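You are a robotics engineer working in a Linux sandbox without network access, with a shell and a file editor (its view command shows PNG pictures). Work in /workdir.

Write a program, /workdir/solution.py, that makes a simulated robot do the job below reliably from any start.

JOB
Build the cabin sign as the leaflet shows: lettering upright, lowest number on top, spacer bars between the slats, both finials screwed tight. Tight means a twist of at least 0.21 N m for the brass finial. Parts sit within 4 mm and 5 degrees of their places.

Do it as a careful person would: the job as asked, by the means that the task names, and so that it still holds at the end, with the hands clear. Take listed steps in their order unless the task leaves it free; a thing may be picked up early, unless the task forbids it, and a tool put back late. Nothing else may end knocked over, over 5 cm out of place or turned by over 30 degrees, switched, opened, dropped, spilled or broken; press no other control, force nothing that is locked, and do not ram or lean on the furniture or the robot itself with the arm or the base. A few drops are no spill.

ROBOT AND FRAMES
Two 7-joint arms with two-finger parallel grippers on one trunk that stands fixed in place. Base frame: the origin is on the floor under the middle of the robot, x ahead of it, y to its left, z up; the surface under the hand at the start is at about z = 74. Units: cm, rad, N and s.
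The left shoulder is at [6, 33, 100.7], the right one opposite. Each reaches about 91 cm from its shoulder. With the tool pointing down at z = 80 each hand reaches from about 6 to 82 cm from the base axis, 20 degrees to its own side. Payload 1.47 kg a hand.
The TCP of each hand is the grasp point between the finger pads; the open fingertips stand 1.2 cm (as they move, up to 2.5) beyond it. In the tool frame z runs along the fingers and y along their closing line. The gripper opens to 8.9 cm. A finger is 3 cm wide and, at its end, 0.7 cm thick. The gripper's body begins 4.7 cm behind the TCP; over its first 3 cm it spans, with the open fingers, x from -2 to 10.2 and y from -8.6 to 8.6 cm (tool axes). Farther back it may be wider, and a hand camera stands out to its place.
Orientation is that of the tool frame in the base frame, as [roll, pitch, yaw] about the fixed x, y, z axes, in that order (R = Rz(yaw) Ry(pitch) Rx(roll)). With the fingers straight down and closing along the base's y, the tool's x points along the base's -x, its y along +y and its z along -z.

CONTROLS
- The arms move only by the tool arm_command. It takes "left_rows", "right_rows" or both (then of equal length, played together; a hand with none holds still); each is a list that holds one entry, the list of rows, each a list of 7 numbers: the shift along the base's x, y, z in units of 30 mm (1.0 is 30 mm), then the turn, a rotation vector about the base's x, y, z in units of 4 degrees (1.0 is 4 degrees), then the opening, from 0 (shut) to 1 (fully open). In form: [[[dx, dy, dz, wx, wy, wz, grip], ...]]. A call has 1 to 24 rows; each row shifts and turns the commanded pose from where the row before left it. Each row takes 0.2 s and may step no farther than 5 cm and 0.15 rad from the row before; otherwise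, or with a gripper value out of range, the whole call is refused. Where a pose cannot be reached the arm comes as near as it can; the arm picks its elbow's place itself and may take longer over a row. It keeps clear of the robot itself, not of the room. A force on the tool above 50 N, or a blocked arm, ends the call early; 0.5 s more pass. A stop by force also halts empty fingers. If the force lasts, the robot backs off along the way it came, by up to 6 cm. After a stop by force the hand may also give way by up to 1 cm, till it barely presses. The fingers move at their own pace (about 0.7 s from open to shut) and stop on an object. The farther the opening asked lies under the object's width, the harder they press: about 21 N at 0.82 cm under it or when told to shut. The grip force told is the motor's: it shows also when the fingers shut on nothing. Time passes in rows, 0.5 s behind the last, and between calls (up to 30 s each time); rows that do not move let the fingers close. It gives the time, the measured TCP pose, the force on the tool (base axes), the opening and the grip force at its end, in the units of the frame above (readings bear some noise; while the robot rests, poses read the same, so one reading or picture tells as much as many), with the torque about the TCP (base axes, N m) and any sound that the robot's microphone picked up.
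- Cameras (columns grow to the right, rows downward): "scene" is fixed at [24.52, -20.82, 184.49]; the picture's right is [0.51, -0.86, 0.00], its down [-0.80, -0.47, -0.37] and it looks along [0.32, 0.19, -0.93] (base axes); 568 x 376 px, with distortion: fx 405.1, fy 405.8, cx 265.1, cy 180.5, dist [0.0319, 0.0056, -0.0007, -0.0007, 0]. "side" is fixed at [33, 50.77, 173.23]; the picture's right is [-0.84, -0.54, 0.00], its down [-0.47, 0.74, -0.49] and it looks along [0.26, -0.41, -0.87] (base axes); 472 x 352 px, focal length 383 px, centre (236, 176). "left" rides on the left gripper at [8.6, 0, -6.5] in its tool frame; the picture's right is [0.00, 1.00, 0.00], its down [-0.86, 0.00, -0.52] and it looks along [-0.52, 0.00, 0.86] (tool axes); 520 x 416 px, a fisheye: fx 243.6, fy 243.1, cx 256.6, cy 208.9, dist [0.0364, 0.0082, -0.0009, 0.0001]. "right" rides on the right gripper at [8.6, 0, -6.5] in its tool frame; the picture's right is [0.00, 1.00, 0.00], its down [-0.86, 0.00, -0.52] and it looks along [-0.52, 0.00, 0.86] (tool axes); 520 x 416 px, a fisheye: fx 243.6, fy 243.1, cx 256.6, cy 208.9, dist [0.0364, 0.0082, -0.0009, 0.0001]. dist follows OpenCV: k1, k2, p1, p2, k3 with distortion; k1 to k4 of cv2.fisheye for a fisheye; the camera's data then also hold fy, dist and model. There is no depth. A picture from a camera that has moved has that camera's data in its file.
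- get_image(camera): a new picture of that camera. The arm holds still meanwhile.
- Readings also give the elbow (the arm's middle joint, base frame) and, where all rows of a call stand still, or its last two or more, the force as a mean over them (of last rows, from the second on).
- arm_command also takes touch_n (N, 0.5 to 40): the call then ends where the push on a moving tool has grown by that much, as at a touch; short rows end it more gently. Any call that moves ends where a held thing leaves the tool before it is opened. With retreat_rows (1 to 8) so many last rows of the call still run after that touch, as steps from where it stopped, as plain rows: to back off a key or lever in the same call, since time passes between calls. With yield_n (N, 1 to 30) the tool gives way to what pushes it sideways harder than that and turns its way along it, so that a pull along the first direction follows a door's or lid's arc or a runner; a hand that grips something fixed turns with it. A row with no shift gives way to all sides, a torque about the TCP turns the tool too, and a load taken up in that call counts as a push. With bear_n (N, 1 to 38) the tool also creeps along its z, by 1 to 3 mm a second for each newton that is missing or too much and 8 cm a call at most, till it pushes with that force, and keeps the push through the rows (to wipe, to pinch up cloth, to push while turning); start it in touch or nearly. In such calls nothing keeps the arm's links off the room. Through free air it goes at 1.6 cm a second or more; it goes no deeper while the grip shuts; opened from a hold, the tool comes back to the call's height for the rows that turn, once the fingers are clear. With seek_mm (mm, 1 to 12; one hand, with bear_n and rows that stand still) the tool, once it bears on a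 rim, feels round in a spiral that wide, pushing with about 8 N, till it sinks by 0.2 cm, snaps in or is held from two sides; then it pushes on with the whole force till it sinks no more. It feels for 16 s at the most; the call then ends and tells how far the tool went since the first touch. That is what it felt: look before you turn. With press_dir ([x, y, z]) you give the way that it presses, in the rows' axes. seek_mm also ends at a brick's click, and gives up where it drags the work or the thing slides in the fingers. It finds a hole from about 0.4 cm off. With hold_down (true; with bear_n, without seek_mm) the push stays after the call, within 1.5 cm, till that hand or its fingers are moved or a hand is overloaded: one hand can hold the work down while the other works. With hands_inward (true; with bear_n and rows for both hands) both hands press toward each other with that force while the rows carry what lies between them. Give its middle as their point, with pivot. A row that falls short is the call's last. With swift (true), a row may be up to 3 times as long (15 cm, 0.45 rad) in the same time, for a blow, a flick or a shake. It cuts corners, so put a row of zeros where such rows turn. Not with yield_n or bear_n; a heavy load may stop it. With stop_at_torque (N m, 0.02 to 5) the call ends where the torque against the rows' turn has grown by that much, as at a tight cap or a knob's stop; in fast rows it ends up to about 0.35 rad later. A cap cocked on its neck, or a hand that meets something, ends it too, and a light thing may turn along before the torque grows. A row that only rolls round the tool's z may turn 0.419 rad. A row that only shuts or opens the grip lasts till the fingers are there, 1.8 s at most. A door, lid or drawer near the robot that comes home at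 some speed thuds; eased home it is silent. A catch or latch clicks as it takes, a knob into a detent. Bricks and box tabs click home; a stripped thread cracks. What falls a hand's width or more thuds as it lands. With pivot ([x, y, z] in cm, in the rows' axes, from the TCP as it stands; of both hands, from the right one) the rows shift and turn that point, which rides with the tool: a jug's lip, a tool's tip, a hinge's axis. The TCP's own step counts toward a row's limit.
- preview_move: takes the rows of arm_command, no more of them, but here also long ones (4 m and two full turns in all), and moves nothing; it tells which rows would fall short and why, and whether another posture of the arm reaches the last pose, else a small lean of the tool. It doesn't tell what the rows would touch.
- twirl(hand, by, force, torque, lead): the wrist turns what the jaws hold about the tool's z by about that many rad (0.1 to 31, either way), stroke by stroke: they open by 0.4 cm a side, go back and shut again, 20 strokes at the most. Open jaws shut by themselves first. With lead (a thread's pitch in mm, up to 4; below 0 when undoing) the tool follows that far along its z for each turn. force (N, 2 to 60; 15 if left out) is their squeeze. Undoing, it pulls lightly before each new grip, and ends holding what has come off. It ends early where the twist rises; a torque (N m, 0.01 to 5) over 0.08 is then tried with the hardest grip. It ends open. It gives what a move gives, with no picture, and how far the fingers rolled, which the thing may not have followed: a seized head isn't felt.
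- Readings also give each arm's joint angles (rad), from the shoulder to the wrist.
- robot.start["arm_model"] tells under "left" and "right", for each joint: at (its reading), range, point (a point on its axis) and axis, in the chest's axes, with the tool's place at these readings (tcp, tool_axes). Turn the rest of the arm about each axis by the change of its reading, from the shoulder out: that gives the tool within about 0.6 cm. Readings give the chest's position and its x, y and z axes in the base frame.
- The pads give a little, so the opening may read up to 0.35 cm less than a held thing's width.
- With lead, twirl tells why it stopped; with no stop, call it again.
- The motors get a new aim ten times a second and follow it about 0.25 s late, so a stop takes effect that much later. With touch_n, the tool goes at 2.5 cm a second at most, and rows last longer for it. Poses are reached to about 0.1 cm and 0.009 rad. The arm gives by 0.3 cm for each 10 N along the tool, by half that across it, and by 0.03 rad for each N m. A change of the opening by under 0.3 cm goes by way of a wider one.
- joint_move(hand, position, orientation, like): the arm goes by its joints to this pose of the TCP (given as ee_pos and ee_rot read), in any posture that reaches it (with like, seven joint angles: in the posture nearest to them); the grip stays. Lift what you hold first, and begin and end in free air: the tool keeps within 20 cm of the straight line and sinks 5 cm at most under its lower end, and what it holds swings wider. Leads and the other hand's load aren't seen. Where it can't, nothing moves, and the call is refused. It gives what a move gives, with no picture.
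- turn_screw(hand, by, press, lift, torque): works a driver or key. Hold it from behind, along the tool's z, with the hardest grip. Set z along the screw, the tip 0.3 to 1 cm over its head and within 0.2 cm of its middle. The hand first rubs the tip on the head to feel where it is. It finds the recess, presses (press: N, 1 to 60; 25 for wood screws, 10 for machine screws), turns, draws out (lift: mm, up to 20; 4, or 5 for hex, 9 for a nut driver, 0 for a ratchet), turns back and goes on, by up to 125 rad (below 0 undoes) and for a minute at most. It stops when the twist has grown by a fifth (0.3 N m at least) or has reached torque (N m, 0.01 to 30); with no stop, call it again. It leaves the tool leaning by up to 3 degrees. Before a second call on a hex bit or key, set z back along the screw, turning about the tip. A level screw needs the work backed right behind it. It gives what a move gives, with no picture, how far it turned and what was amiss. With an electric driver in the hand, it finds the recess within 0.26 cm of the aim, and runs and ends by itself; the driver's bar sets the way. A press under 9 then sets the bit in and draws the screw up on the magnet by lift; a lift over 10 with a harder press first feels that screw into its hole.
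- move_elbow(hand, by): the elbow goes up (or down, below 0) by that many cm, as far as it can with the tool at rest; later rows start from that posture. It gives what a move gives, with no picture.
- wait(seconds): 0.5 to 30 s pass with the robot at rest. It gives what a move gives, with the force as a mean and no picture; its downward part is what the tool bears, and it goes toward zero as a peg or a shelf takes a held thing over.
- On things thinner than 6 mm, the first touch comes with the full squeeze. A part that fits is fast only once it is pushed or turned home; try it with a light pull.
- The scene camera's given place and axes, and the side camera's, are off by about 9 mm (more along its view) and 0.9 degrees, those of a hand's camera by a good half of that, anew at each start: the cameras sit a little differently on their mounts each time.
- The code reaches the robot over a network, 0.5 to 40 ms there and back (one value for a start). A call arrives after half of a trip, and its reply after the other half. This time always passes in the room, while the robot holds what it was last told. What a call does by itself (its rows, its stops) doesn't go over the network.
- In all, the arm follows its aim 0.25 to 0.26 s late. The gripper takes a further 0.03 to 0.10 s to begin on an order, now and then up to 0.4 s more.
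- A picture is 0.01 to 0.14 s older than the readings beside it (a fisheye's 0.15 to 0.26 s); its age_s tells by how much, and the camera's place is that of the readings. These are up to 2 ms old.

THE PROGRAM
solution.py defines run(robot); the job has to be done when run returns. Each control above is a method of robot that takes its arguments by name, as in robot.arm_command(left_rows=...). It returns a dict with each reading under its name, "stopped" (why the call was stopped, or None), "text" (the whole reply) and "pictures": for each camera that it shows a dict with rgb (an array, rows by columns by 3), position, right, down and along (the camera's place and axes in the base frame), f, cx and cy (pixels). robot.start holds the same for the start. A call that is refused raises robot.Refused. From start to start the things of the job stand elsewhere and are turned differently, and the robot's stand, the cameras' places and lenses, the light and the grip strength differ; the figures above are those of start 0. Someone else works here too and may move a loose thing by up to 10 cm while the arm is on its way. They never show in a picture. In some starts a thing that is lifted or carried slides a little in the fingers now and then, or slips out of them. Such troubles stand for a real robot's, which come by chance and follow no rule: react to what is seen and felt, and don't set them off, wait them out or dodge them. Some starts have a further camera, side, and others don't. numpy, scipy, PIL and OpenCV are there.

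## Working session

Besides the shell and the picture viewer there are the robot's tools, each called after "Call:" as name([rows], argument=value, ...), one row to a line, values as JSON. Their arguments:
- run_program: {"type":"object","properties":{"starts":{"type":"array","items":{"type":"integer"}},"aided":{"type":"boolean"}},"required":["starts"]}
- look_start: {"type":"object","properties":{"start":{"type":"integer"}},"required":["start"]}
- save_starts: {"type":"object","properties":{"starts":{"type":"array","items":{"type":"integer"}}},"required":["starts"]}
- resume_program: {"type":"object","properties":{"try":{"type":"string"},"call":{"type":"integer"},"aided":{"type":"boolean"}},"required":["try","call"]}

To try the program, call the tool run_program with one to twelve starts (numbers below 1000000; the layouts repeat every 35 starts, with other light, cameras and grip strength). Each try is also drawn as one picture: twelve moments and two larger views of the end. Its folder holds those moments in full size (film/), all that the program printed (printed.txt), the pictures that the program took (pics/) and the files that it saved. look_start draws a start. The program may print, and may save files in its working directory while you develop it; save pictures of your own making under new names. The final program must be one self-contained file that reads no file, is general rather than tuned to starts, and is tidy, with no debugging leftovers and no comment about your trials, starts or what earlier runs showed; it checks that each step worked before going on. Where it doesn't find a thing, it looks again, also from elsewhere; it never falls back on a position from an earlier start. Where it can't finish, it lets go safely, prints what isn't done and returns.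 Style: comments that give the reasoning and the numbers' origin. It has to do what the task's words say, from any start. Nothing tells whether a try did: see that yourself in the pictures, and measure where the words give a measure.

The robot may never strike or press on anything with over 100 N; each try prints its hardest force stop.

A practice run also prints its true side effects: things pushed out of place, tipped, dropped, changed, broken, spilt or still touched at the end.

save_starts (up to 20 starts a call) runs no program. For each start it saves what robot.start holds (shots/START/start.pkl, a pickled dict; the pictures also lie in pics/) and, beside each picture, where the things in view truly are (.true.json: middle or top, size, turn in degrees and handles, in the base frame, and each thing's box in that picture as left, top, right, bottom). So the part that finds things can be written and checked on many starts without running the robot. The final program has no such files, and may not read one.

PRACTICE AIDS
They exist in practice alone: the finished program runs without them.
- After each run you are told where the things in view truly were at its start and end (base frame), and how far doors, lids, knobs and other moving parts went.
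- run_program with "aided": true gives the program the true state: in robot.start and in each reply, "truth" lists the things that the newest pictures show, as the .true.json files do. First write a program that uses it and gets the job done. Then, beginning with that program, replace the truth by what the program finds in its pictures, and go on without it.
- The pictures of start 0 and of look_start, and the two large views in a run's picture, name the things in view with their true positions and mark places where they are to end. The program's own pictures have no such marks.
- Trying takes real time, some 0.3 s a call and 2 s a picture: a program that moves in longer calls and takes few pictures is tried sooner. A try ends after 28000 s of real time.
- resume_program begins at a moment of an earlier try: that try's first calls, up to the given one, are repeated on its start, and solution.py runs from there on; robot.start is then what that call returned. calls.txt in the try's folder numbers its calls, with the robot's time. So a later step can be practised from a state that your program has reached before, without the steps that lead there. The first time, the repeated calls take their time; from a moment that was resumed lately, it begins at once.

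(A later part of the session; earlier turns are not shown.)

Call:
run_program(starts=[2003,2011,2012,2013,2014,2015,2016,2017,2018,2019,2020,2021])

```text
start 2003: the program ran to its end; ended at 1587 s after 745 calls; force stops 0; side effects: none; picture: runs/042_start2003/film.png
truly, at the start (base frame, cm): sign plinth middle [60.9, -10.5, 75.8], turned -1.0 degrees; grooved post middle [85.5, -25.8, 75.7], turned 12.0 degrees; grooved post middle [56.6, -23.4, 75.7], turned -99.0 degrees; blue name slat middle [57.3, -40.0, 76.6], turned -180.0 degrees; spacer bar middle [56.8, 31.7, 76.2], turned -179.0 degrees; red name slat middle [57.3, -30.8, 76.6], turned -180.0 degrees; spacer bar middle [56.9, 28.1, 76.2], turned -179.0 degrees; black name slat middle [57.3, -44.6, 76.6], turned -180.0 degrees; spacer bar middle [56.9, 24.5, 76.2], turned -179.0 degrees; green name slat middle [57.3, -35.4, 76.6], turned -180.0 degrees; top rail middle [60.5, 18.8, 76.2], turned -179.0 degrees; brass finial middle [73.3, 31.0, 76.9], turned 91.0 degrees; brass finial middle [73.4, 24.8, 76.9], turned 91.0 degrees; spacer board middle [60.4, 24.6, 74.8], turned -89.0 degrees; slat board middle [60.8, -37.7, 75.5], turned -90.0 degrees
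truly, at the end (base frame, cm): sign plinth middle [56.1, -3.7, 75.8], turned -49.0 degrees; grooved post middle [64.6, -13.4, 86.7], turned 128.0 degrees; grooved post middle [47.5, 6.1, 86.7], turned -52.0 degrees; blue name slat middle [56.0, -3.6, 79.4], turned 131.0 degrees; spacer bar middle [56.1, -3.6, 91.4], turned 132.0 degrees; red name slat middle [56.1, -3.7, 84.2], turned -49.0 degrees; spacer bar middle [56.1, -3.7, 86.6], turned 131.0 degrees; black name slat middle [56.1, -3.6, 89.0], turned 132.0 degrees; spacer bar middle [56.1, -3.7, 81.8], turned 132.0 degrees; green name slat middle [56.1, -3.6, 93.8], turned -48.0 degrees; top rail middle [56.1, -3.6, 96.4], turned 131.0 degrees; brass finial middle [64.6, -13.4, 99.1], turned -47.0 degrees; brass finial middle [47.5, 6.1, 99.1], turned -80.0 degrees; green plaque middle [32.1, -80.0, 95.7], turned -180.0 degrees; lacquer spray button middle [-2.0, -77.0, 114.0], slid to -0.0 (shut 0.0, open 0.3); lacquer spray can middle [-2.0, -77.0, 103.8], turned -180.0 degrees
truly, parts that move: lacquer spray button slides from 0 (shut) to 3 (open) mm: -0 at the start, -0 to -0 on the way, -0 at the end
[51] drawing the plinth 13 cm nearer
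[73] drawing the plinth 10 cm nearer
[211] the post did not go in; trying again
[220] the post did not go in; trying again
[585] the finial is tightened to 0.33 N m
[677] the finial has been moved to a free spot
[699] the finial has been moved to a free spot
[739] the finial is tightened to 0.33 N m
[742] the sign is built
[744] end; cpu 440 s, wall 2389 s

start 2011: the program ran to its end; ended at 2394 s after 1029 calls; force stops 0; side effects: none; picture: runs/042_start2011/film.png
truly, at the start (base frame, cm): sign plinth middle [64.6, 5.5, 75.8], turned 179.0 degrees; grooved post middle [52.6, -40.6, 75.7], turned -126.0 degrees; grooved post middle [53.0, -43.2, 79.1], turned -126.0 degrees; blue name slat middle [52.3, -25.0, 76.6], turned -180.0 degrees; spacer bar middle [52.3, 45.5, 76.2], turned -180.0 degrees; red name slat middle [52.3, -15.8, 76.6], turned -180.0 degrees; spacer bar middle [52.3, 41.9, 76.2], turned -180.0 degrees; black name slat middle [52.3, -29.6, 76.6], turned -180.0 degrees; spacer bar middle [52.3, 38.3, 76.2], turned -180.0 degrees; green name slat middle [52.3, -20.4, 76.6], turned -180.0 degrees; top rail middle [51.9, 22.8, 75.1], turned -22.0 degrees; brass finial middle [68.8, 44.5, 76.9], turned 90.0 degrees; brass finial middle [67.5, 38.7, 76.9], turned 101.0 degrees; slat board middle [55.8, -22.7, 75.5], turned -90.0 degrees; spacer board middle [55.8, 38.3, 74.8], turned -90.0 degrees
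truly, at the end (base frame, cm): sign plinth middle [64.6, 5.5, 75.8], turned 179.0 degrees; grooved post middle [51.5, 5.8, 86.7], turned -4.0 degrees; grooved post middle [77.5, 5.3, 86.7], turned 179.0 degrees; blue name slat middle [64.4, 5.5, 79.4], turned 179.0 degrees; spacer bar middle [64.4, 5.5, 91.4], turned 179.0 degrees; red name slat middle [64.4, 5.5, 84.2], turned 179.0 degrees; spacer bar middle [64.5, 5.5, 86.6], turned 179.0 degrees; black name slat middle [64.5, 5.5, 89.0], turned 179.0 degrees; spacer bar middle [64.4, 5.5, 81.8], turned 179.0 degrees; green name slat middle [64.5, 5.5, 93.8], turned 179.0 degrees; top rail middle [64.4, 5.6, 96.4], turned -1.0 degrees; brass finial middle [46.3, 18.9, 76.1], turned 110.0 degrees; brass finial middle [51.5, 5.8, 99.1], turned -102.0 degrees; green plaque middle [27.0, -65.0, 95.7], turned 180.0 degrees; lacquer spray can middle [-7.0, -62.0, 103.8], turned 180.0 degrees
truly, parts that move: lacquer spray button slides from 0 (shut) to 3 (open) mm: -0 at the start, -0 to -0 on the way, -0 at the end
[328] the spacer did not go in; trying again
[551] the finial is tightened to 0.33 N m
[592] the finial has been moved to a free spot
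[611] the finial has been moved to a free spot
[631] the finial has been moved to a free spot
[650] the finial has been moved to a free spot
[671] the finial has been moved to a free spot
[690] the finial has been moved to a free spot
[710] the finial has been moved to a free spot
[731] the finial has been moved to a free spot
[756] the finial has been moved to a free spot
[775] the finial has been moved to a free spot
[796] the finial has been moved to a free spot
[815] the finial has been moved to a free spot
[836] the finial has been moved to a free spot
[855] the finial has been moved to a free spot
[876] the finial has been moved to a free spot
[897] the finial has been moved to a free spot
[918] the finial has been moved to a free spot
[938] the finial has been moved to a free spot
[959] the finial has been moved to a free spot
[981] the finial has been moved to a free spot
[1001] the finial has been moved to a free spot
[1022] the finial has been moved to a free spot
[1022] giving up, since the same step has been tried again and again; not fitted: finial
[1025] end; cpu 1110 s, wall 3490 s

start 2012: the program ran to its end; ended at 1340 s after 622 calls; force stops 0; side effects: none; picture: runs/042_start2012/film.png
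truly, at the start (base frame, cm): sign plinth middle [49.8, 10.1, 75.8], turned 15.0 degrees; grooved post middle [55.6, -8.6, 76.1], turned -69.0 degrees; grooved post middle [50.0, -38.0, 76.1], turned 125.0 degrees; blue name slat middle [45.0, -24.6, 76.6], turned 178.0 degrees; spacer bar middle [46.1, 46.9, 76.2], turned 0.0 degrees; red name slat middle [45.3, -15.4, 76.6], turned 178.0 degrees; spacer bar middle [48.5, 42.9, 76.2], turned 174.0 degrees; black name slat middle [44.8, -29.2, 76.6], turned 178.0 degrees; spacer bar middle [48.1, 39.3, 76.2], turned 174.0 degrees; green name slat middle [45.1, -20.0, 76.6], turned 178.0 degrees; top rail middle [46.0, 34.1, 76.2], turned -7.0 degrees; brass finial middle [65.2, 43.8, 76.9], turned 84.0 degrees; brass finial middle [64.6, 37.7, 76.9], turned 84.0 degrees; spacer board middle [51.6, 39.0, 74.8], turned -96.0 degrees; slat board middle [48.6, -22.5, 75.5], turned -92.0 degrees; cabin sign leaflet middle [80.6, 40.7, 87.3], turned -90.0 degrees
truly, at the end (base frame, cm): sign plinth middle [49.8, 10.1, 75.8], turned 15.0 degrees; grooved post middle [37.3, 6.7, 86.7], turned 12.0 degrees; grooved post middle [62.3, 13.6, 86.7], turned -167.0 degrees; blue name slat middle [49.7, 10.1, 79.4], turned -164.0 degrees; spacer bar middle [49.8, 10.1, 91.4], turned 16.0 degrees; red name slat middle [49.9, 10.1, 84.2], turned -164.0 degrees; spacer bar middle [49.9, 10.1, 86.6], turned -164.0 degrees; black name slat middle [49.9, 10.1, 89.0], turned -164.0 degrees; spacer bar middle [49.9, 10.1, 81.8], turned -164.0 degrees; green name slat middle [49.8, 10.1, 93.8], turned -164.0 degrees; top rail middle [49.8, 10.1, 96.4], turned 16.0 degrees; brass finial middle [37.3, 6.7, 99.1], turned -158.0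 degrees; brass finial middle [62.3, 13.6, 99.1], turned 123.0 degrees; green plaque middle [22.1, -65.0, 95.7], turned -180.0 degrees
[174] the slat 18 did not go in; trying again
[250] the slat 16 did not go in; trying again
[259] the slat 16 did not go in; trying again
[489] the finial is tightened to 0.33 N m
[555] the finial has been moved to a free spot
[577] the finial has been moved to a free spot
[617] the finial is tightened to 0.33 N m
[620] the sign is built
[622] end; cpu 333 s, wall 2104 s

start 2013: the program ran to its end; ended at 1118 s after 507 calls; force stops 0; side effects: none; picture: runs/042_start2013/film.png
truly, at the start (base frame, cm): sign plinth middle [48.4, 3.7, 75.8], turned -1.0 degrees; grooved post middle [27.5, -12.2, 75.7], turned 61.0 degrees; grooved post middle [58.0, -33.0, 76.1], turned 180.0 degrees; blue name slat middle [36.6, -30.1, 76.6], turned -180.0 degrees; spacer bar middle [39.1, 41.8, 76.2], turned 175.0 degrees; red name slat middle [36.6, -20.9, 76.6], turned -180.0 degrees; spacer bar middle [34.5, 38.2, 76.2], turned -5.0 degrees; black name slat middle [36.6, -34.7, 76.6], turned -180.0 degrees; spacer bar middle [38.5, 34.6, 76.2], turned 175.0 degrees; green name slat middle [36.6, -25.5, 76.6], turned -180.0 degrees; top rail middle [41.5, 28.5, 76.2], turned 175.0 degrees; brass finial middle [57.0, 38.0, 76.9], turned -72.0 degrees; brass finial middle [55.0, 33.2, 76.9], turned 85.0 degrees; slat board middle [40.0, -27.8, 75.5], turned -90.0 degrees; spacer board middle [42.0, 34.3, 74.8], turned -95.0 degrees; cabin sign leaflet middle [71.4, 35.6, 87.3], turned -88.0 degrees
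truly, at the end (base frame, cm): sign plinth middle [48.4, 3.7, 75.8], turned -1.0 degrees; grooved post middle [61.4, 3.6, 86.7], turned 176.0 degrees; grooved post middle [35.4, 3.9, 86.7], turned -4.0 degrees; blue name slat middle [48.3, 3.7, 79.4], turned 180.0 degrees; spacer bar middle [48.5, 3.7, 91.4], turned 180.0 degrees; red name slat middle [48.5, 3.8, 84.2], turned 180.0 degrees; spacer bar middle [48.4, 3.7, 81.8], turned 0.0 degrees; black name slat middle [48.3, 3.7, 89.0], turned 180.0 degrees; spacer bar middle [48.5, 3.7, 86.6], turned 180.0 degrees; green name slat middle [48.4, 3.7, 93.8], turned 180.0 degrees; top rail middle [48.5, 3.8, 96.4], turned 180.0 degrees; brass finial middle [35.4, 3.9, 99.1], turned 57.0 degrees; brass finial middle [61.4, 3.6, 99.1], turned 125.0 degrees; green plaque middle [12.1, -70.0, 95.7], turned -180.0 degrees; spacer board middle [42.0, 34.3, 74.8], turned -95.0 degrees; slat board middle [40.0, -27.8, 75.5], turned -90.0 degrees
[460] the finial is tightened to 0.33 N m
[502] the finial is tightened to 0.33 N m
[505] the sign is built
[507] end; cpu 177 s, wall 1720 s

start 2014: the program ran to its end; ended at 1260 s after 591 calls; force stops 0; side effects: none; picture: runs/042_start2014/film.png
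truly, at the start (base frame, cm): sign plinth middle [53.2, -7.8, 75.8], turned 54.0 degrees; grooved post middle [66.9, -52.4, 75.7], turned -111.0 degrees; grooved post middle [68.2, -22.5, 75.7], turned 68.0 degrees; blue name slat middle [52.3, -40.0, 76.6], turned -180.0 degrees; spacer bar middle [51.5, 30.9, 76.2], turned 173.0 degrees; red name slat middle [52.3, -30.8, 76.6], turned -180.0 degrees; spacer bar middle [51.1, 27.3, 76.2], turned 173.0 degrees; black name slat middle [48.8, -49.4, 76.4], turned -150.0 degrees; spacer bar middle [50.7, 23.7, 76.2], turned 173.0 degrees; green name slat middle [52.3, -35.4, 76.6], turned -180.0 degrees; top rail middle [53.5, 17.5, 76.2], turned 173.0 degrees; brass finial middle [67.8, 28.0, 76.9], turned 83.0 degrees; brass finial middle [68.4, 22.7, 76.9], turned -8.0 degrees; spacer board middle [54.2, 23.3, 74.8], turned -97.0 degrees; slat board middle [55.8, -37.7, 75.5], turned -90.0 degrees
truly, at the end (base frame, cm): sign plinth middle [53.2, -7.8, 75.8], turned 54.0 degrees; grooved post middle [45.6, -18.3, 86.7], turned 52.0 degrees; grooved post middle [60.7, 2.8, 86.7], turned -129.0 degrees; blue name slat middle [53.1, -7.9, 79.4], turned -125.0 degrees; spacer bar middle [53.1, -7.8, 91.4], turned 55.0 degrees; red name slat middle [53.2, -7.7, 84.2], turned -125.0 degrees; spacer bar middle [53.1, -7.8, 86.6], turned -125.0 degrees; black name slat middle [53.2, -7.7, 89.0], turned -125.0 degrees; spacer bar middle [53.1, -7.9, 81.8], turned -125.0 degrees; green name slat middle [53.1, -7.8, 93.8], turned -125.0 degrees; top rail middle [53.3, -7.8, 96.4], turned -126.0 degrees; brass finial middle [60.7, 2.8, 99.1], turned 91.0 degrees; brass finial middle [45.6, -18.3, 99.1], turned -93.0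 degrees; green plaque middle [27.1, -80.0, 95.7], turned -180.0 degrees
[510] the finial is tightened to 0.33 N m
[536] the finial has been moved to a free spot
[562] the finial did not go in; trying again
[583] the finial is tightened to 0.33 N m
[586] the sign is built
[588] end; cpu 255 s, wall 1936 s

start 2015: the program ran to its end; ended at 891 s after 461 calls; force stops 0; side effects: none; picture: runs/042_start2015/film.png
truly, at the start (base frame, cm): sign plinth middle [40.7, -6.3, 75.8], turned -103.0 degrees; grooved post middle [40.9, -50.4, 76.1], turned 80.0 degrees; grooved post middle [63.2, -11.7, 75.7], turned 167.0 degrees; blue name slat middle [37.3, -40.0, 76.6], turned -180.0 degrees; spacer bar middle [31.5, 32.8, 76.0], turned -169.0 degrees; red name slat middle [37.3, -30.8, 76.6], turned -180.0 degrees; spacer bar middle [36.6, 27.4, 76.2], turned 179.0 degrees; black name slat middle [37.3, -44.6, 76.6], turned -180.0 degrees; spacer bar middle [36.5, 23.8, 76.2], turned 179.0 degrees; green name slat middle [37.3, -35.4, 76.6], turned -180.0 degrees; top rail middle [55.9, -2.2, 74.6], turned 88.0 degrees; brass finial middle [54.2, 31.6, 76.9], turned -14.0 degrees; brass finial middle [53.0, 23.5, 76.9], turned 89.0 degrees; slat board middle [40.8, -37.7, 75.5], turned -90.0 degrees; spacer board middle [40.0, 23.7, 74.8], turned -91.0 degrees; cabin sign leaflet middle [71.2, 24.6, 87.3], turned -90.0 degrees
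truly, at the end (base frame, cm): sign plinth middle [40.7, -6.3, 75.8], turned -103.0 degrees; grooved post middle [40.9, -50.4, 76.1], turned 80.0 degrees; grooved post middle [37.8, -19.0, 86.7], turned 77.0 degrees; blue name slat middle [37.3, -40.0, 76.6], turned -180.0 degrees; spacer bar middle [31.5, 32.8, 76.0], turned -169.0 degrees; red name slat middle [37.3, -30.8, 76.6], turned -180.0 degrees; spacer bar middle [36.6, 27.4, 76.2], turned 179.0 degrees; black name slat middle [37.3, -44.6, 76.6], turned -180.0 degrees; spacer bar middle [36.5, 23.8, 76.2], turned 179.0 degrees; green name slat middle [37.3, -35.4, 76.6], turned -180.0 degrees; top rail middle [55.9, -2.2, 74.6], turned 88.0 degrees; brass finial middle [54.2, 31.6, 76.9], turned -14.0 degrees; brass finial middle [53.0, 23.5, 76.9], turned 89.0 degrees; green plaque middle [12.1, -80.0, 95.7], turned -180.0 degrees; slat board middle [40.8, -37.7, 75.5], turned -90.0 degrees
[187] the post did not go in; trying again
[459] giving up, since the same step has been tried again and again; not fitted: post, slat 18, spacer, slat 16, spacer, slat 14, spacer, slat 12, rail, fin
[461] end; cpu 313 s, wall 1471 s

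start 2016: the program ran to its end; ended at 1242 s after 592 calls; force stops 0; side effects: none; picture: runs/042_start2016/film.png
truly, at the start (base frame, cm): sign plinth middle [69.9, 7.5, 75.8], turned -86.0 degrees; grooved post middle [66.9, -37.5, 75.7], turned 110.0 degrees; grooved post middle [83.6, -9.9, 76.2], turned 109.0 degrees; blue name slat middle [57.3, -25.0, 76.6], turned 180.0 degrees; spacer bar middle [57.7, 46.3, 76.2], turned 178.0 degrees; red name slat middle [57.3, -15.8, 76.6], turned 180.0 degrees; spacer bar middle [57.6, 42.7, 76.2], turned 178.0 degrees; black name slat middle [57.3, -29.6, 76.6], turned 180.0 degrees; spacer bar middle [57.5, 39.1, 76.2], turned 178.0 degrees; green name slat middle [57.3, -20.4, 76.6], turned 180.0 degrees; top rail middle [60.7, 33.2, 76.2], turned 178.0 degrees; brass finial middle [74.2, 44.7, 76.9], turned 88.0 degrees; brass finial middle [73.9, 38.5, 76.9], turned 88.0 degrees; slat board middle [60.8, -22.7, 75.5], turned -90.0 degrees
truly, at the end (base frame, cm): sign plinth middle [61.1, 10.3, 75.8], turned -125.0 degrees; grooved post middle [53.6, -0.3, 86.7], turned 52.0 degrees; grooved post middle [68.7, 20.9, 86.7], turned -129.0 degrees; blue name slat middle [61.1, 10.2, 79.4], turned -125.0 degrees; spacer bar middle [61.1, 10.2, 91.4], turned 55.0 degrees; red name slat middle [61.1, 10.3, 84.2], turned -125.0 degrees; spacer bar middle [61.1, 10.3, 86.6], turned 55.0 degrees; black name slat middle [61.1, 10.3, 89.0], turned -125.0 degrees; spacer bar middle [61.2, 10.3, 81.8], turned 55.0 degrees; green name slat middle [61.1, 10.2, 93.8], turned -125.0 degrees; top rail middle [61.1, 10.2, 96.4], turned 55.0 degrees; brass finial middle [68.7, 20.9, 99.1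], turned 154.0 degrees; brass finial middle [53.6, -0.3, 99.1], turned 127.0 degrees; green plaque middle [32.0, -65.0, 95.7], turned 180.0 degrees; lacquer spray can middle [-2.0, -62.0, 103.8], turned 180.0 degrees
truly, parts that move: lacquer spray button slides from 0 (shut) to 3 (open) mm: -0 at the start, -0 to -0 on the way, -0 at the end
[53] drawing the plinth 18 cm nearer
[539] the finial is tightened to 0.33 N m
[566] the finial did not go in; trying again
[586] the finial is tightened to 0.33 N m
[589] the sign is built
[592] end; cpu 188 s, wall 1840 s

start 2017: the program ran to its end; ended at 1219 s after 568 calls; force stops 0; side effects: none; picture: runs/042_start2017/film.png
truly, at the start (base frame, cm): sign plinth middle [50.0, 4.3, 75.8], turned 81.0 degrees; grooved post middle [76.7, -14.6, 75.7], turned -148.0 degrees; grooved post middle [82.2, -40.7, 75.7], turned 163.0 degrees; blue name slat middle [55.0, -29.0, 76.6], turned 178.0 degrees; spacer bar middle [58.4, 42.2, 76.2], turned 174.0 degrees; red name slat middle [55.3, -19.8, 76.6], turned 178.0 degrees; spacer bar middle [58.0, 38.7, 76.2], turned 174.0 degrees; black name slat middle [54.9, -33.6, 76.6], turned 178.0 degrees; spacer bar middle [57.7, 35.1, 76.2], turned 174.0 degrees; green name slat middle [55.2, -24.4, 76.6], turned 178.0 degrees; top rail middle [60.6, 29.0, 76.2], turned 174.0 degrees; brass finial middle [74.7, 39.6, 76.9], turned 84.0 degrees; brass finial middle [74.1, 33.5, 76.9], turned 84.0 degrees; spacer board middle [61.2, 34.7, 74.8], turned -96.0 degrees
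truly, at the end (base frame, cm): sign plinth middle [50.0, 4.3, 75.8], turned 81.0 degrees; grooved post middle [51.9, 17.1, 86.7], turned -102.0 degrees; grooved post middle [48.0, -8.5, 86.7], turned 79.0 degrees; blue name slat middle [49.9, 4.3, 79.4], turned -98.0 degrees; spacer bar middle [49.9, 4.2, 91.4], turned 82.0 degrees; red name slat middle [49.9, 4.3, 84.2], turned -98.0 degrees; spacer bar middle [50.0, 4.3, 86.6], turned 82.0 degrees; black name slat middle [49.9, 4.3, 89.0], turned -98.0 degrees; spacer bar middle [50.0, 4.3, 81.8], turned -98.0 degrees; green name slat middle [50.0, 4.3, 93.8], turned -98.0 degrees; top rail middle [49.9, 4.3, 96.4], turned 82.0 degrees; brass finial middle [51.9, 17.1, 99.1], turned 126.0 degrees; brass finial middle [48.0, -8.5, 99.1], turned 95.0 degrees; green plaque middle [32.0, -70.0, 95.7], turned 180.0 degrees
[433] the rail did not go in; trying again
[498] the finial is tightened to 0.33 N m
[522] the finial is tightened to 0.33 N m
[562] the finial is tightened to 0.33 N m
[565] the sign is built
[568] end; cpu 195 s, wall 1800 s

start 2018: the program ran to its end; ended at 1122 s after 529 calls; force stops 0; side effects: none; picture: runs/042_start2018/film.png
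truly, at the start (base frame, cm): sign plinth middle [51.5, 9.3, 75.8], turned 20.0 degrees; grooved post middle [60.5, -35.8, 76.1], turned 111.0 degrees; grooved post middle [71.5, -0.4, 75.7], turned -41.0 degrees; blue name slat middle [46.3, -24.0, 76.6], turned 178.0 degrees; spacer bar middle [44.3, 47.2, 76.2], turned -6.0 degrees; red name slat middle [46.6, -14.8, 76.6], turned 178.0 degrees; spacer bar middle [47.6, 43.2, 76.2], turned -180.0 degrees; black name slat middle [41.0, -33.8, 74.6], turned 179.0 degrees; spacer bar middle [47.6, 39.6, 76.2], turned -180.0 degrees; green name slat middle [46.4, -19.4, 76.6], turned 178.0 degrees; top rail middle [51.2, 33.8, 76.2], turned -180.0 degrees; brass finial middle [64.1, 45.9, 76.9], turned 90.0 degrees; brass finial middle [64.1, 39.7, 76.9], turned 90.0 degrees; slat board middle [49.9, -21.8, 75.5], turned -92.0 degrees; spacer board middle [51.1, 39.6, 74.8], turned -90.0 degrees
truly, at the end (base frame, cm): sign plinth middle [51.5, 9.3, 75.8], turned 20.0 degrees; grooved post middle [63.7, 13.7, 86.7], turned -163.0 degrees; grooved post middle [39.2, 5.0, 86.7], turned 17.0 degrees; blue name slat middle [51.6, 9.3, 79.4], turned -160.0 degrees; spacer bar middle [51.4, 9.4, 91.4], turned 20.0 degrees; red name slat middle [51.5, 9.3, 84.2], turned -160.0 degrees; spacer bar middle [51.4, 9.3, 86.6], turned -160.0 degrees; black name slat middle [51.5, 9.4, 89.0], turned 20.0 degrees; spacer bar middle [51.5, 9.3, 81.8], turned -160.0 degrees; green name slat middle [51.5, 9.4, 93.8], turned -160.0 degrees; top rail middle [51.5, 9.4, 96.4], turned -160.0 degrees; brass finial middle [39.2, 5.0, 99.1], turned 67.0 degrees; brass finial middle [63.7, 13.8, 99.1], turned -112.0 degrees; green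 plaque middle [22.0, -65.0, 95.7], turned 180.0 degrees
[385] the slat 12 did not go in; trying again
[482] the finial is tightened to 0.33 N m
[524] the finial is tightened to 0.33 N m
[527] the sign is built
[529] end; cpu 175 s, wall 1666 s

start 2019: the program ran to its end; ended at 1363 s after 640 calls; force stops 0; side effects: none; picture: runs/042_start2019/film.png
truly, at the start (base frame, cm): sign plinth middle [59.1, 4.4, 75.8], turned -155.0 degrees; grooved post middle [57.9, -39.9, 76.2], turned 81.0 degrees; grooved post middle [81.4, -12.3, 75.7], turned -142.0 degrees; blue name slat middle [57.3, -30.0, 76.6], turned 180.0 degrees; spacer bar middle [58.7, 41.2, 76.2], turned 177.0 degrees; red name slat middle [57.3, -20.8, 76.6], turned 180.0 degrees; spacer bar middle [58.6, 37.6, 76.2], turned 177.0 degrees; black name slat middle [57.3, -34.6, 76.6], turned 180.0 degrees; spacer bar middle [58.4, 34.0, 76.2], turned 177.0 degrees; green name slat middle [57.3, -25.4, 76.6], turned 180.0 degrees; top rail middle [61.6, 28.0, 76.2], turned 177.0 degrees; brass finial middle [75.2, 39.5, 76.9], turned 87.0 degrees; brass finial middle [74.9, 33.3, 76.9], turned 87.0 degrees; spacer board middle [61.9, 33.8, 74.8], turned -93.0 degrees
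truly, at the end (base frame, cm): sign plinth middle [56.7, 5.6, 75.8], turned -131.0 degrees; grooved post middle [48.2, -4.2, 86.7], turned 47.0 degrees; grooved post middle [65.2, 15.4, 86.7], turned -134.0 degrees; blue name slat middle [56.7, 5.6, 79.4], turned -131.0 degrees; spacer bar middle [56.7, 5.6, 91.4], turned 49.0 degrees; red name slat middle [56.7, 5.6, 84.2], turned -131.0 degrees; spacer bar middle [56.7, 5.6, 86.6], turned 49.0 degrees; black name slat middle [56.7, 5.6, 89.0], turned -131.0 degrees; spacer bar middle [56.7, 5.6, 81.8], turned -131.0 degrees; green name slat middle [56.7, 5.6, 93.8], turned -131.0 degrees; top rail middle [56.7, 5.6, 96.4], turned -131.0 degrees; brass finial middle [65.2, 15.3, 99.1], turned 174.0 degrees; brass finial middle [48.2, -4.2, 99.1], turned 62.0 degrees; green plaque middle [32.0, -70.0, 95.7], turned 180.0 degrees; lacquer spray can middle [-2.0, -67.0, 103.8], turned 180.0 degrees
truly, parts that move: lacquer spray button slides from 0 (shut) to 3 (open) mm: -0 at the start, -0 to -0 on the way, -0 at the end
[50] drawing the plinth 3 cm nearer
[71] drawing the plinth 8 cm nearer
[529] the rail did not go in; trying again
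[593] the finial is tightened to 0.33 N m
[634] the finial is tightened to 0.33 N m
[637] the sign is built
[640] end; cpu 244 s, wall 1934 s

start 2020: the program ran to its end; ended at 1196 s after 553 calls; force stops 0; side effects: none; picture: runs/042_start2020/film.png
truly, at the start (base frame, cm): sign plinth middle [50.8, -8.4, 75.8], turned -146.0 degrees; grooved post middle [36.5, -55.7, 75.7], turned -38.0 degrees; grooved post middle [46.9, -48.5, 85.3], turned 110.0 degrees; blue name slat middle [46.2, -39.1, 76.6], turned 175.0 degrees; spacer bar middle [47.6, 29.5, 76.2], turned -179.0 degrees; red name slat middle [47.0, -29.9, 76.6], turned 175.0 degrees; spacer bar middle [47.7, 25.9, 76.2], turned -179.0 degrees; black name slat middle [45.8, -43.6, 76.6], turned 175.0 degrees; spacer bar middle [47.7, 22.3, 76.2], turned -179.0 degrees; green name slat middle [46.6, -34.5, 76.6], turned 175.0 degrees; top rail middle [53.0, 13.3, 76.1], turned 8.0 degrees; brass finial middle [66.0, 28.2, 76.9], turned -156.0 degrees; brass finial middle [64.2, 22.6, 76.9], turned 91.0 degrees; spacer board middle [51.2, 22.4, 74.8], turned -89.0 degrees; slat board middle [49.9, -37.1, 75.5], turned -95.0 degrees; cabin sign leaflet middle [80.6, 25.8, 87.3], turned -88.0 degrees
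truly, at the end (base frame, cm): sign plinth middle [49.7, -7.2, 75.8], turned -139.0 degrees; grooved post middle [39.8, -15.8, 86.7], turned 38.0 degrees; grooved post middle [59.5, 1.3, 86.7], turned -142.0 degrees; blue name slat middle [49.8, -7.2, 79.4], turned -139.0 degrees; spacer bar middle [49.7, -7.2, 91.4], turned -139.0 degrees; red name slat middle [49.8, -7.2, 84.2], turned -139.0 degrees; spacer bar middle [49.7, -7.2, 86.6], turned -139.0 degrees; black name slat middle [49.8, -7.2, 89.0], turned -139.0 degrees; spacer bar middle [49.7, -7.2, 81.8], turned -139.0 degrees; green name slat middle [49.7, -7.2, 93.8], turned -139.0 degrees; top rail middle [49.6, -7.3, 96.4], turned -139.0 degrees; brass finial middle [39.8, -15.8, 99.1], turned 7.0 degrees; brass finial middle [59.5, 1.3, 99.1], turned -112.0 degrees; green plaque middle [22.1, -80.0, 95.7], turned -180.0 degrees
[51] drawing the plinth 3 cm nearer
[504] the finial is tightened to 0.33 N m
[547] the finial is tightened to 0.33 N m
[550] the sign is built
[553] end; cpu 198 s, wall 1786 s

start 2021: the program ran to its end; ended at 1271 s after 581 calls; force stops 0; side effects: none; picture: runs/042_start2021/film.png
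truly, at the start (base frame, cm): sign plinth middle [58.1, 13.9, 75.8], turned -16.0 degrees; grooved post middle [55.7, -4.0, 75.7], turned 71.0 degrees; grooved post middle [82.8, -8.0, 75.7], turned -119.0 degrees; blue name slat middle [57.3, -25.0, 76.6], turned -180.0 degrees; spacer bar middle [55.9, 45.6, 76.2], turned -175.0 degrees; red name slat middle [57.3, -15.8, 76.6], turned -180.0 degrees; spacer bar middle [56.2, 42.0, 76.2], turned -175.0 degrees; black name slat middle [51.4, -34.4, 76.4], turned -147.0 degrees; spacer bar middle [56.5, 38.4, 76.2], turned -175.0 degrees; green name slat middle [57.3, -20.4, 76.6], turned -180.0 degrees; top rail middle [60.5, 32.9, 76.2], turned -175.0 degrees; brass finial middle [73.3, 47.4, 76.9], turned 178.0 degrees; brass finial middle [73.0, 39.8, 76.9], turned 95.0 degrees; slat board middle [60.8, -22.7, 75.5], turned -90.0 degrees; spacer board middle [60.0, 38.7, 74.8], turned -85.0 degrees
truly, at the end (base frame, cm): sign plinth middle [54.5, 6.1, 75.8], turned -56.0 degrees; grooved post middle [61.7, -4.7, 86.7], turned 120.0 degrees; grooved post middle [47.3, 16.9, 86.7], turned -60.0 degrees; blue name slat middle [54.5, 6.1, 79.4], turned 124.0 degrees; spacer bar middle [54.5, 6.2, 91.4], turned 124.0 degrees; red name slat middle [54.6, 6.0, 84.2], turned 124.0 degrees; spacer bar middle [54.5, 6.1, 86.6], turned 124.0 degrees; black name slat middle [54.5, 6.2, 89.0], turned 124.0 degrees; spacer bar middle [54.5, 6.0, 81.8], turned 124.0 degrees; green name slat middle [54.5, 6.2, 93.8], turned 124.0 degrees; top rail middle [54.5, 6.2, 96.4], turned 124.0 degrees; brass finial middle [61.7, -4.7, 99.1], turned 153.0 degrees; brass finial middle [47.3, 16.9, 99.1], turned 102.0 degrees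; green plaque middle [32.1, -65.0, 95.7], turned -180.0 degrees; lacquer spray can middle [-2.0, -62.0, 103.8], turned -180.0 degrees
[50] drawing the plinth 9 cm nearer
[91] the post has been moved to a free spot
[91] drawing the plinth 9 cm nearer
[509] the finial is tightened to 0.33 N m
[535] the finial has been moved to a free spot
[576] the finial is tightened to 0.33 N m
[579] the sign is built
[581] end; cpu 240 s, wall 1870 s
```

```bash
cd /workdir && ls src dev tmp | head -120 && wc -l src/* && cat dev/o.sh
```

```text
dev:
ba.py
base.py
build.py
build2.py
calls.py
colours.py
det.py
dims.py
drops.py
ed.py
fake.py
fit0.py
gmm.py
hooks.py
label.py
logs.py
mont.py
o.sh
off.py
rec.py
relabel.py
rerun.py
see.py
show.py
surv.py
text.py
truth.py
xarm.py
zoom.py

src:
a_geom.py
b_kin.py
c_shapes.py
d_arm.py
e_cell.py
f_view.py
g_fit.py
h_find.py
i_look.py
j_grasp.py
k_hands.py
l_site.py
m_sign.py

tmp:
Q.npy
S7.pkl
att.py
b.png
b1.py
b1_0.txt
b1_1.txt
ba4.npy
bel.py
bg.py
c2.py
col.pkl
d.py
d1.txt
d2.txt
det7_0.pkl
det7_1.pkl
det7_13.pkl
det7_16.pkl
det7_19.pkl
det7_2.pkl
det7_25.pkl
det7_26.pkl
det7_30.pkl
det7_34.pkl
det7_7.pkl
det7_9.pkl
e.py
e1.py
e10.py
e11.py
e12.py
e2.py
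e3.py
e4.py
e5.py
e6.py
e7.py
e8.py
e9.py
ent.pkl
ent.py
entc.py
ente.py
entr.pkl
f1.py
f2.py
f3.py
f4.py
faces.pkl
fin.py
fin2.py
finstat.py
fintilt.py
fintilt2.py
fit4.pkl
fs.py
gapmc.py
gmm.txt
jm.py
jm2.py
jm3.py
l.txt
lab7.pkl
lay.py
lint.py
log.pkl
ly.py
m.py
m1.py
m2.py
o1
o1.txt
    95 src/a_geom.py
    83 src/b_kin.py
   256 src/c_shapes.py
   231 src/d_arm.py
   201 src/e_cell.py
   162 src/f_view.py
   154 src/g_fit.py
   394 src/h_find.py
   221 src/i_look.py
   153 src/j_grasp.py
   388 src/k_hands.py
   161 src/l_site.py
   375 src/m_sign.py
  2874 total
#!/bin/bash
# o.sh RUN START [from-call] [d]
f=/workdir/runs/$(printf %03d $1)_start$2/out.txt
awk -v a=${3:-0} -v b=${4:-99999} '/^\[/{n=substr($1,2)+0} n>=a&&n<=b' $f | if [ -n "$5" ]; then cat; else grep -v ' dbg '; fi | grep -v '^  ' | sed 's/ [0-9]*s\]/]/; s/  */ /g' | cut -c1-170
```

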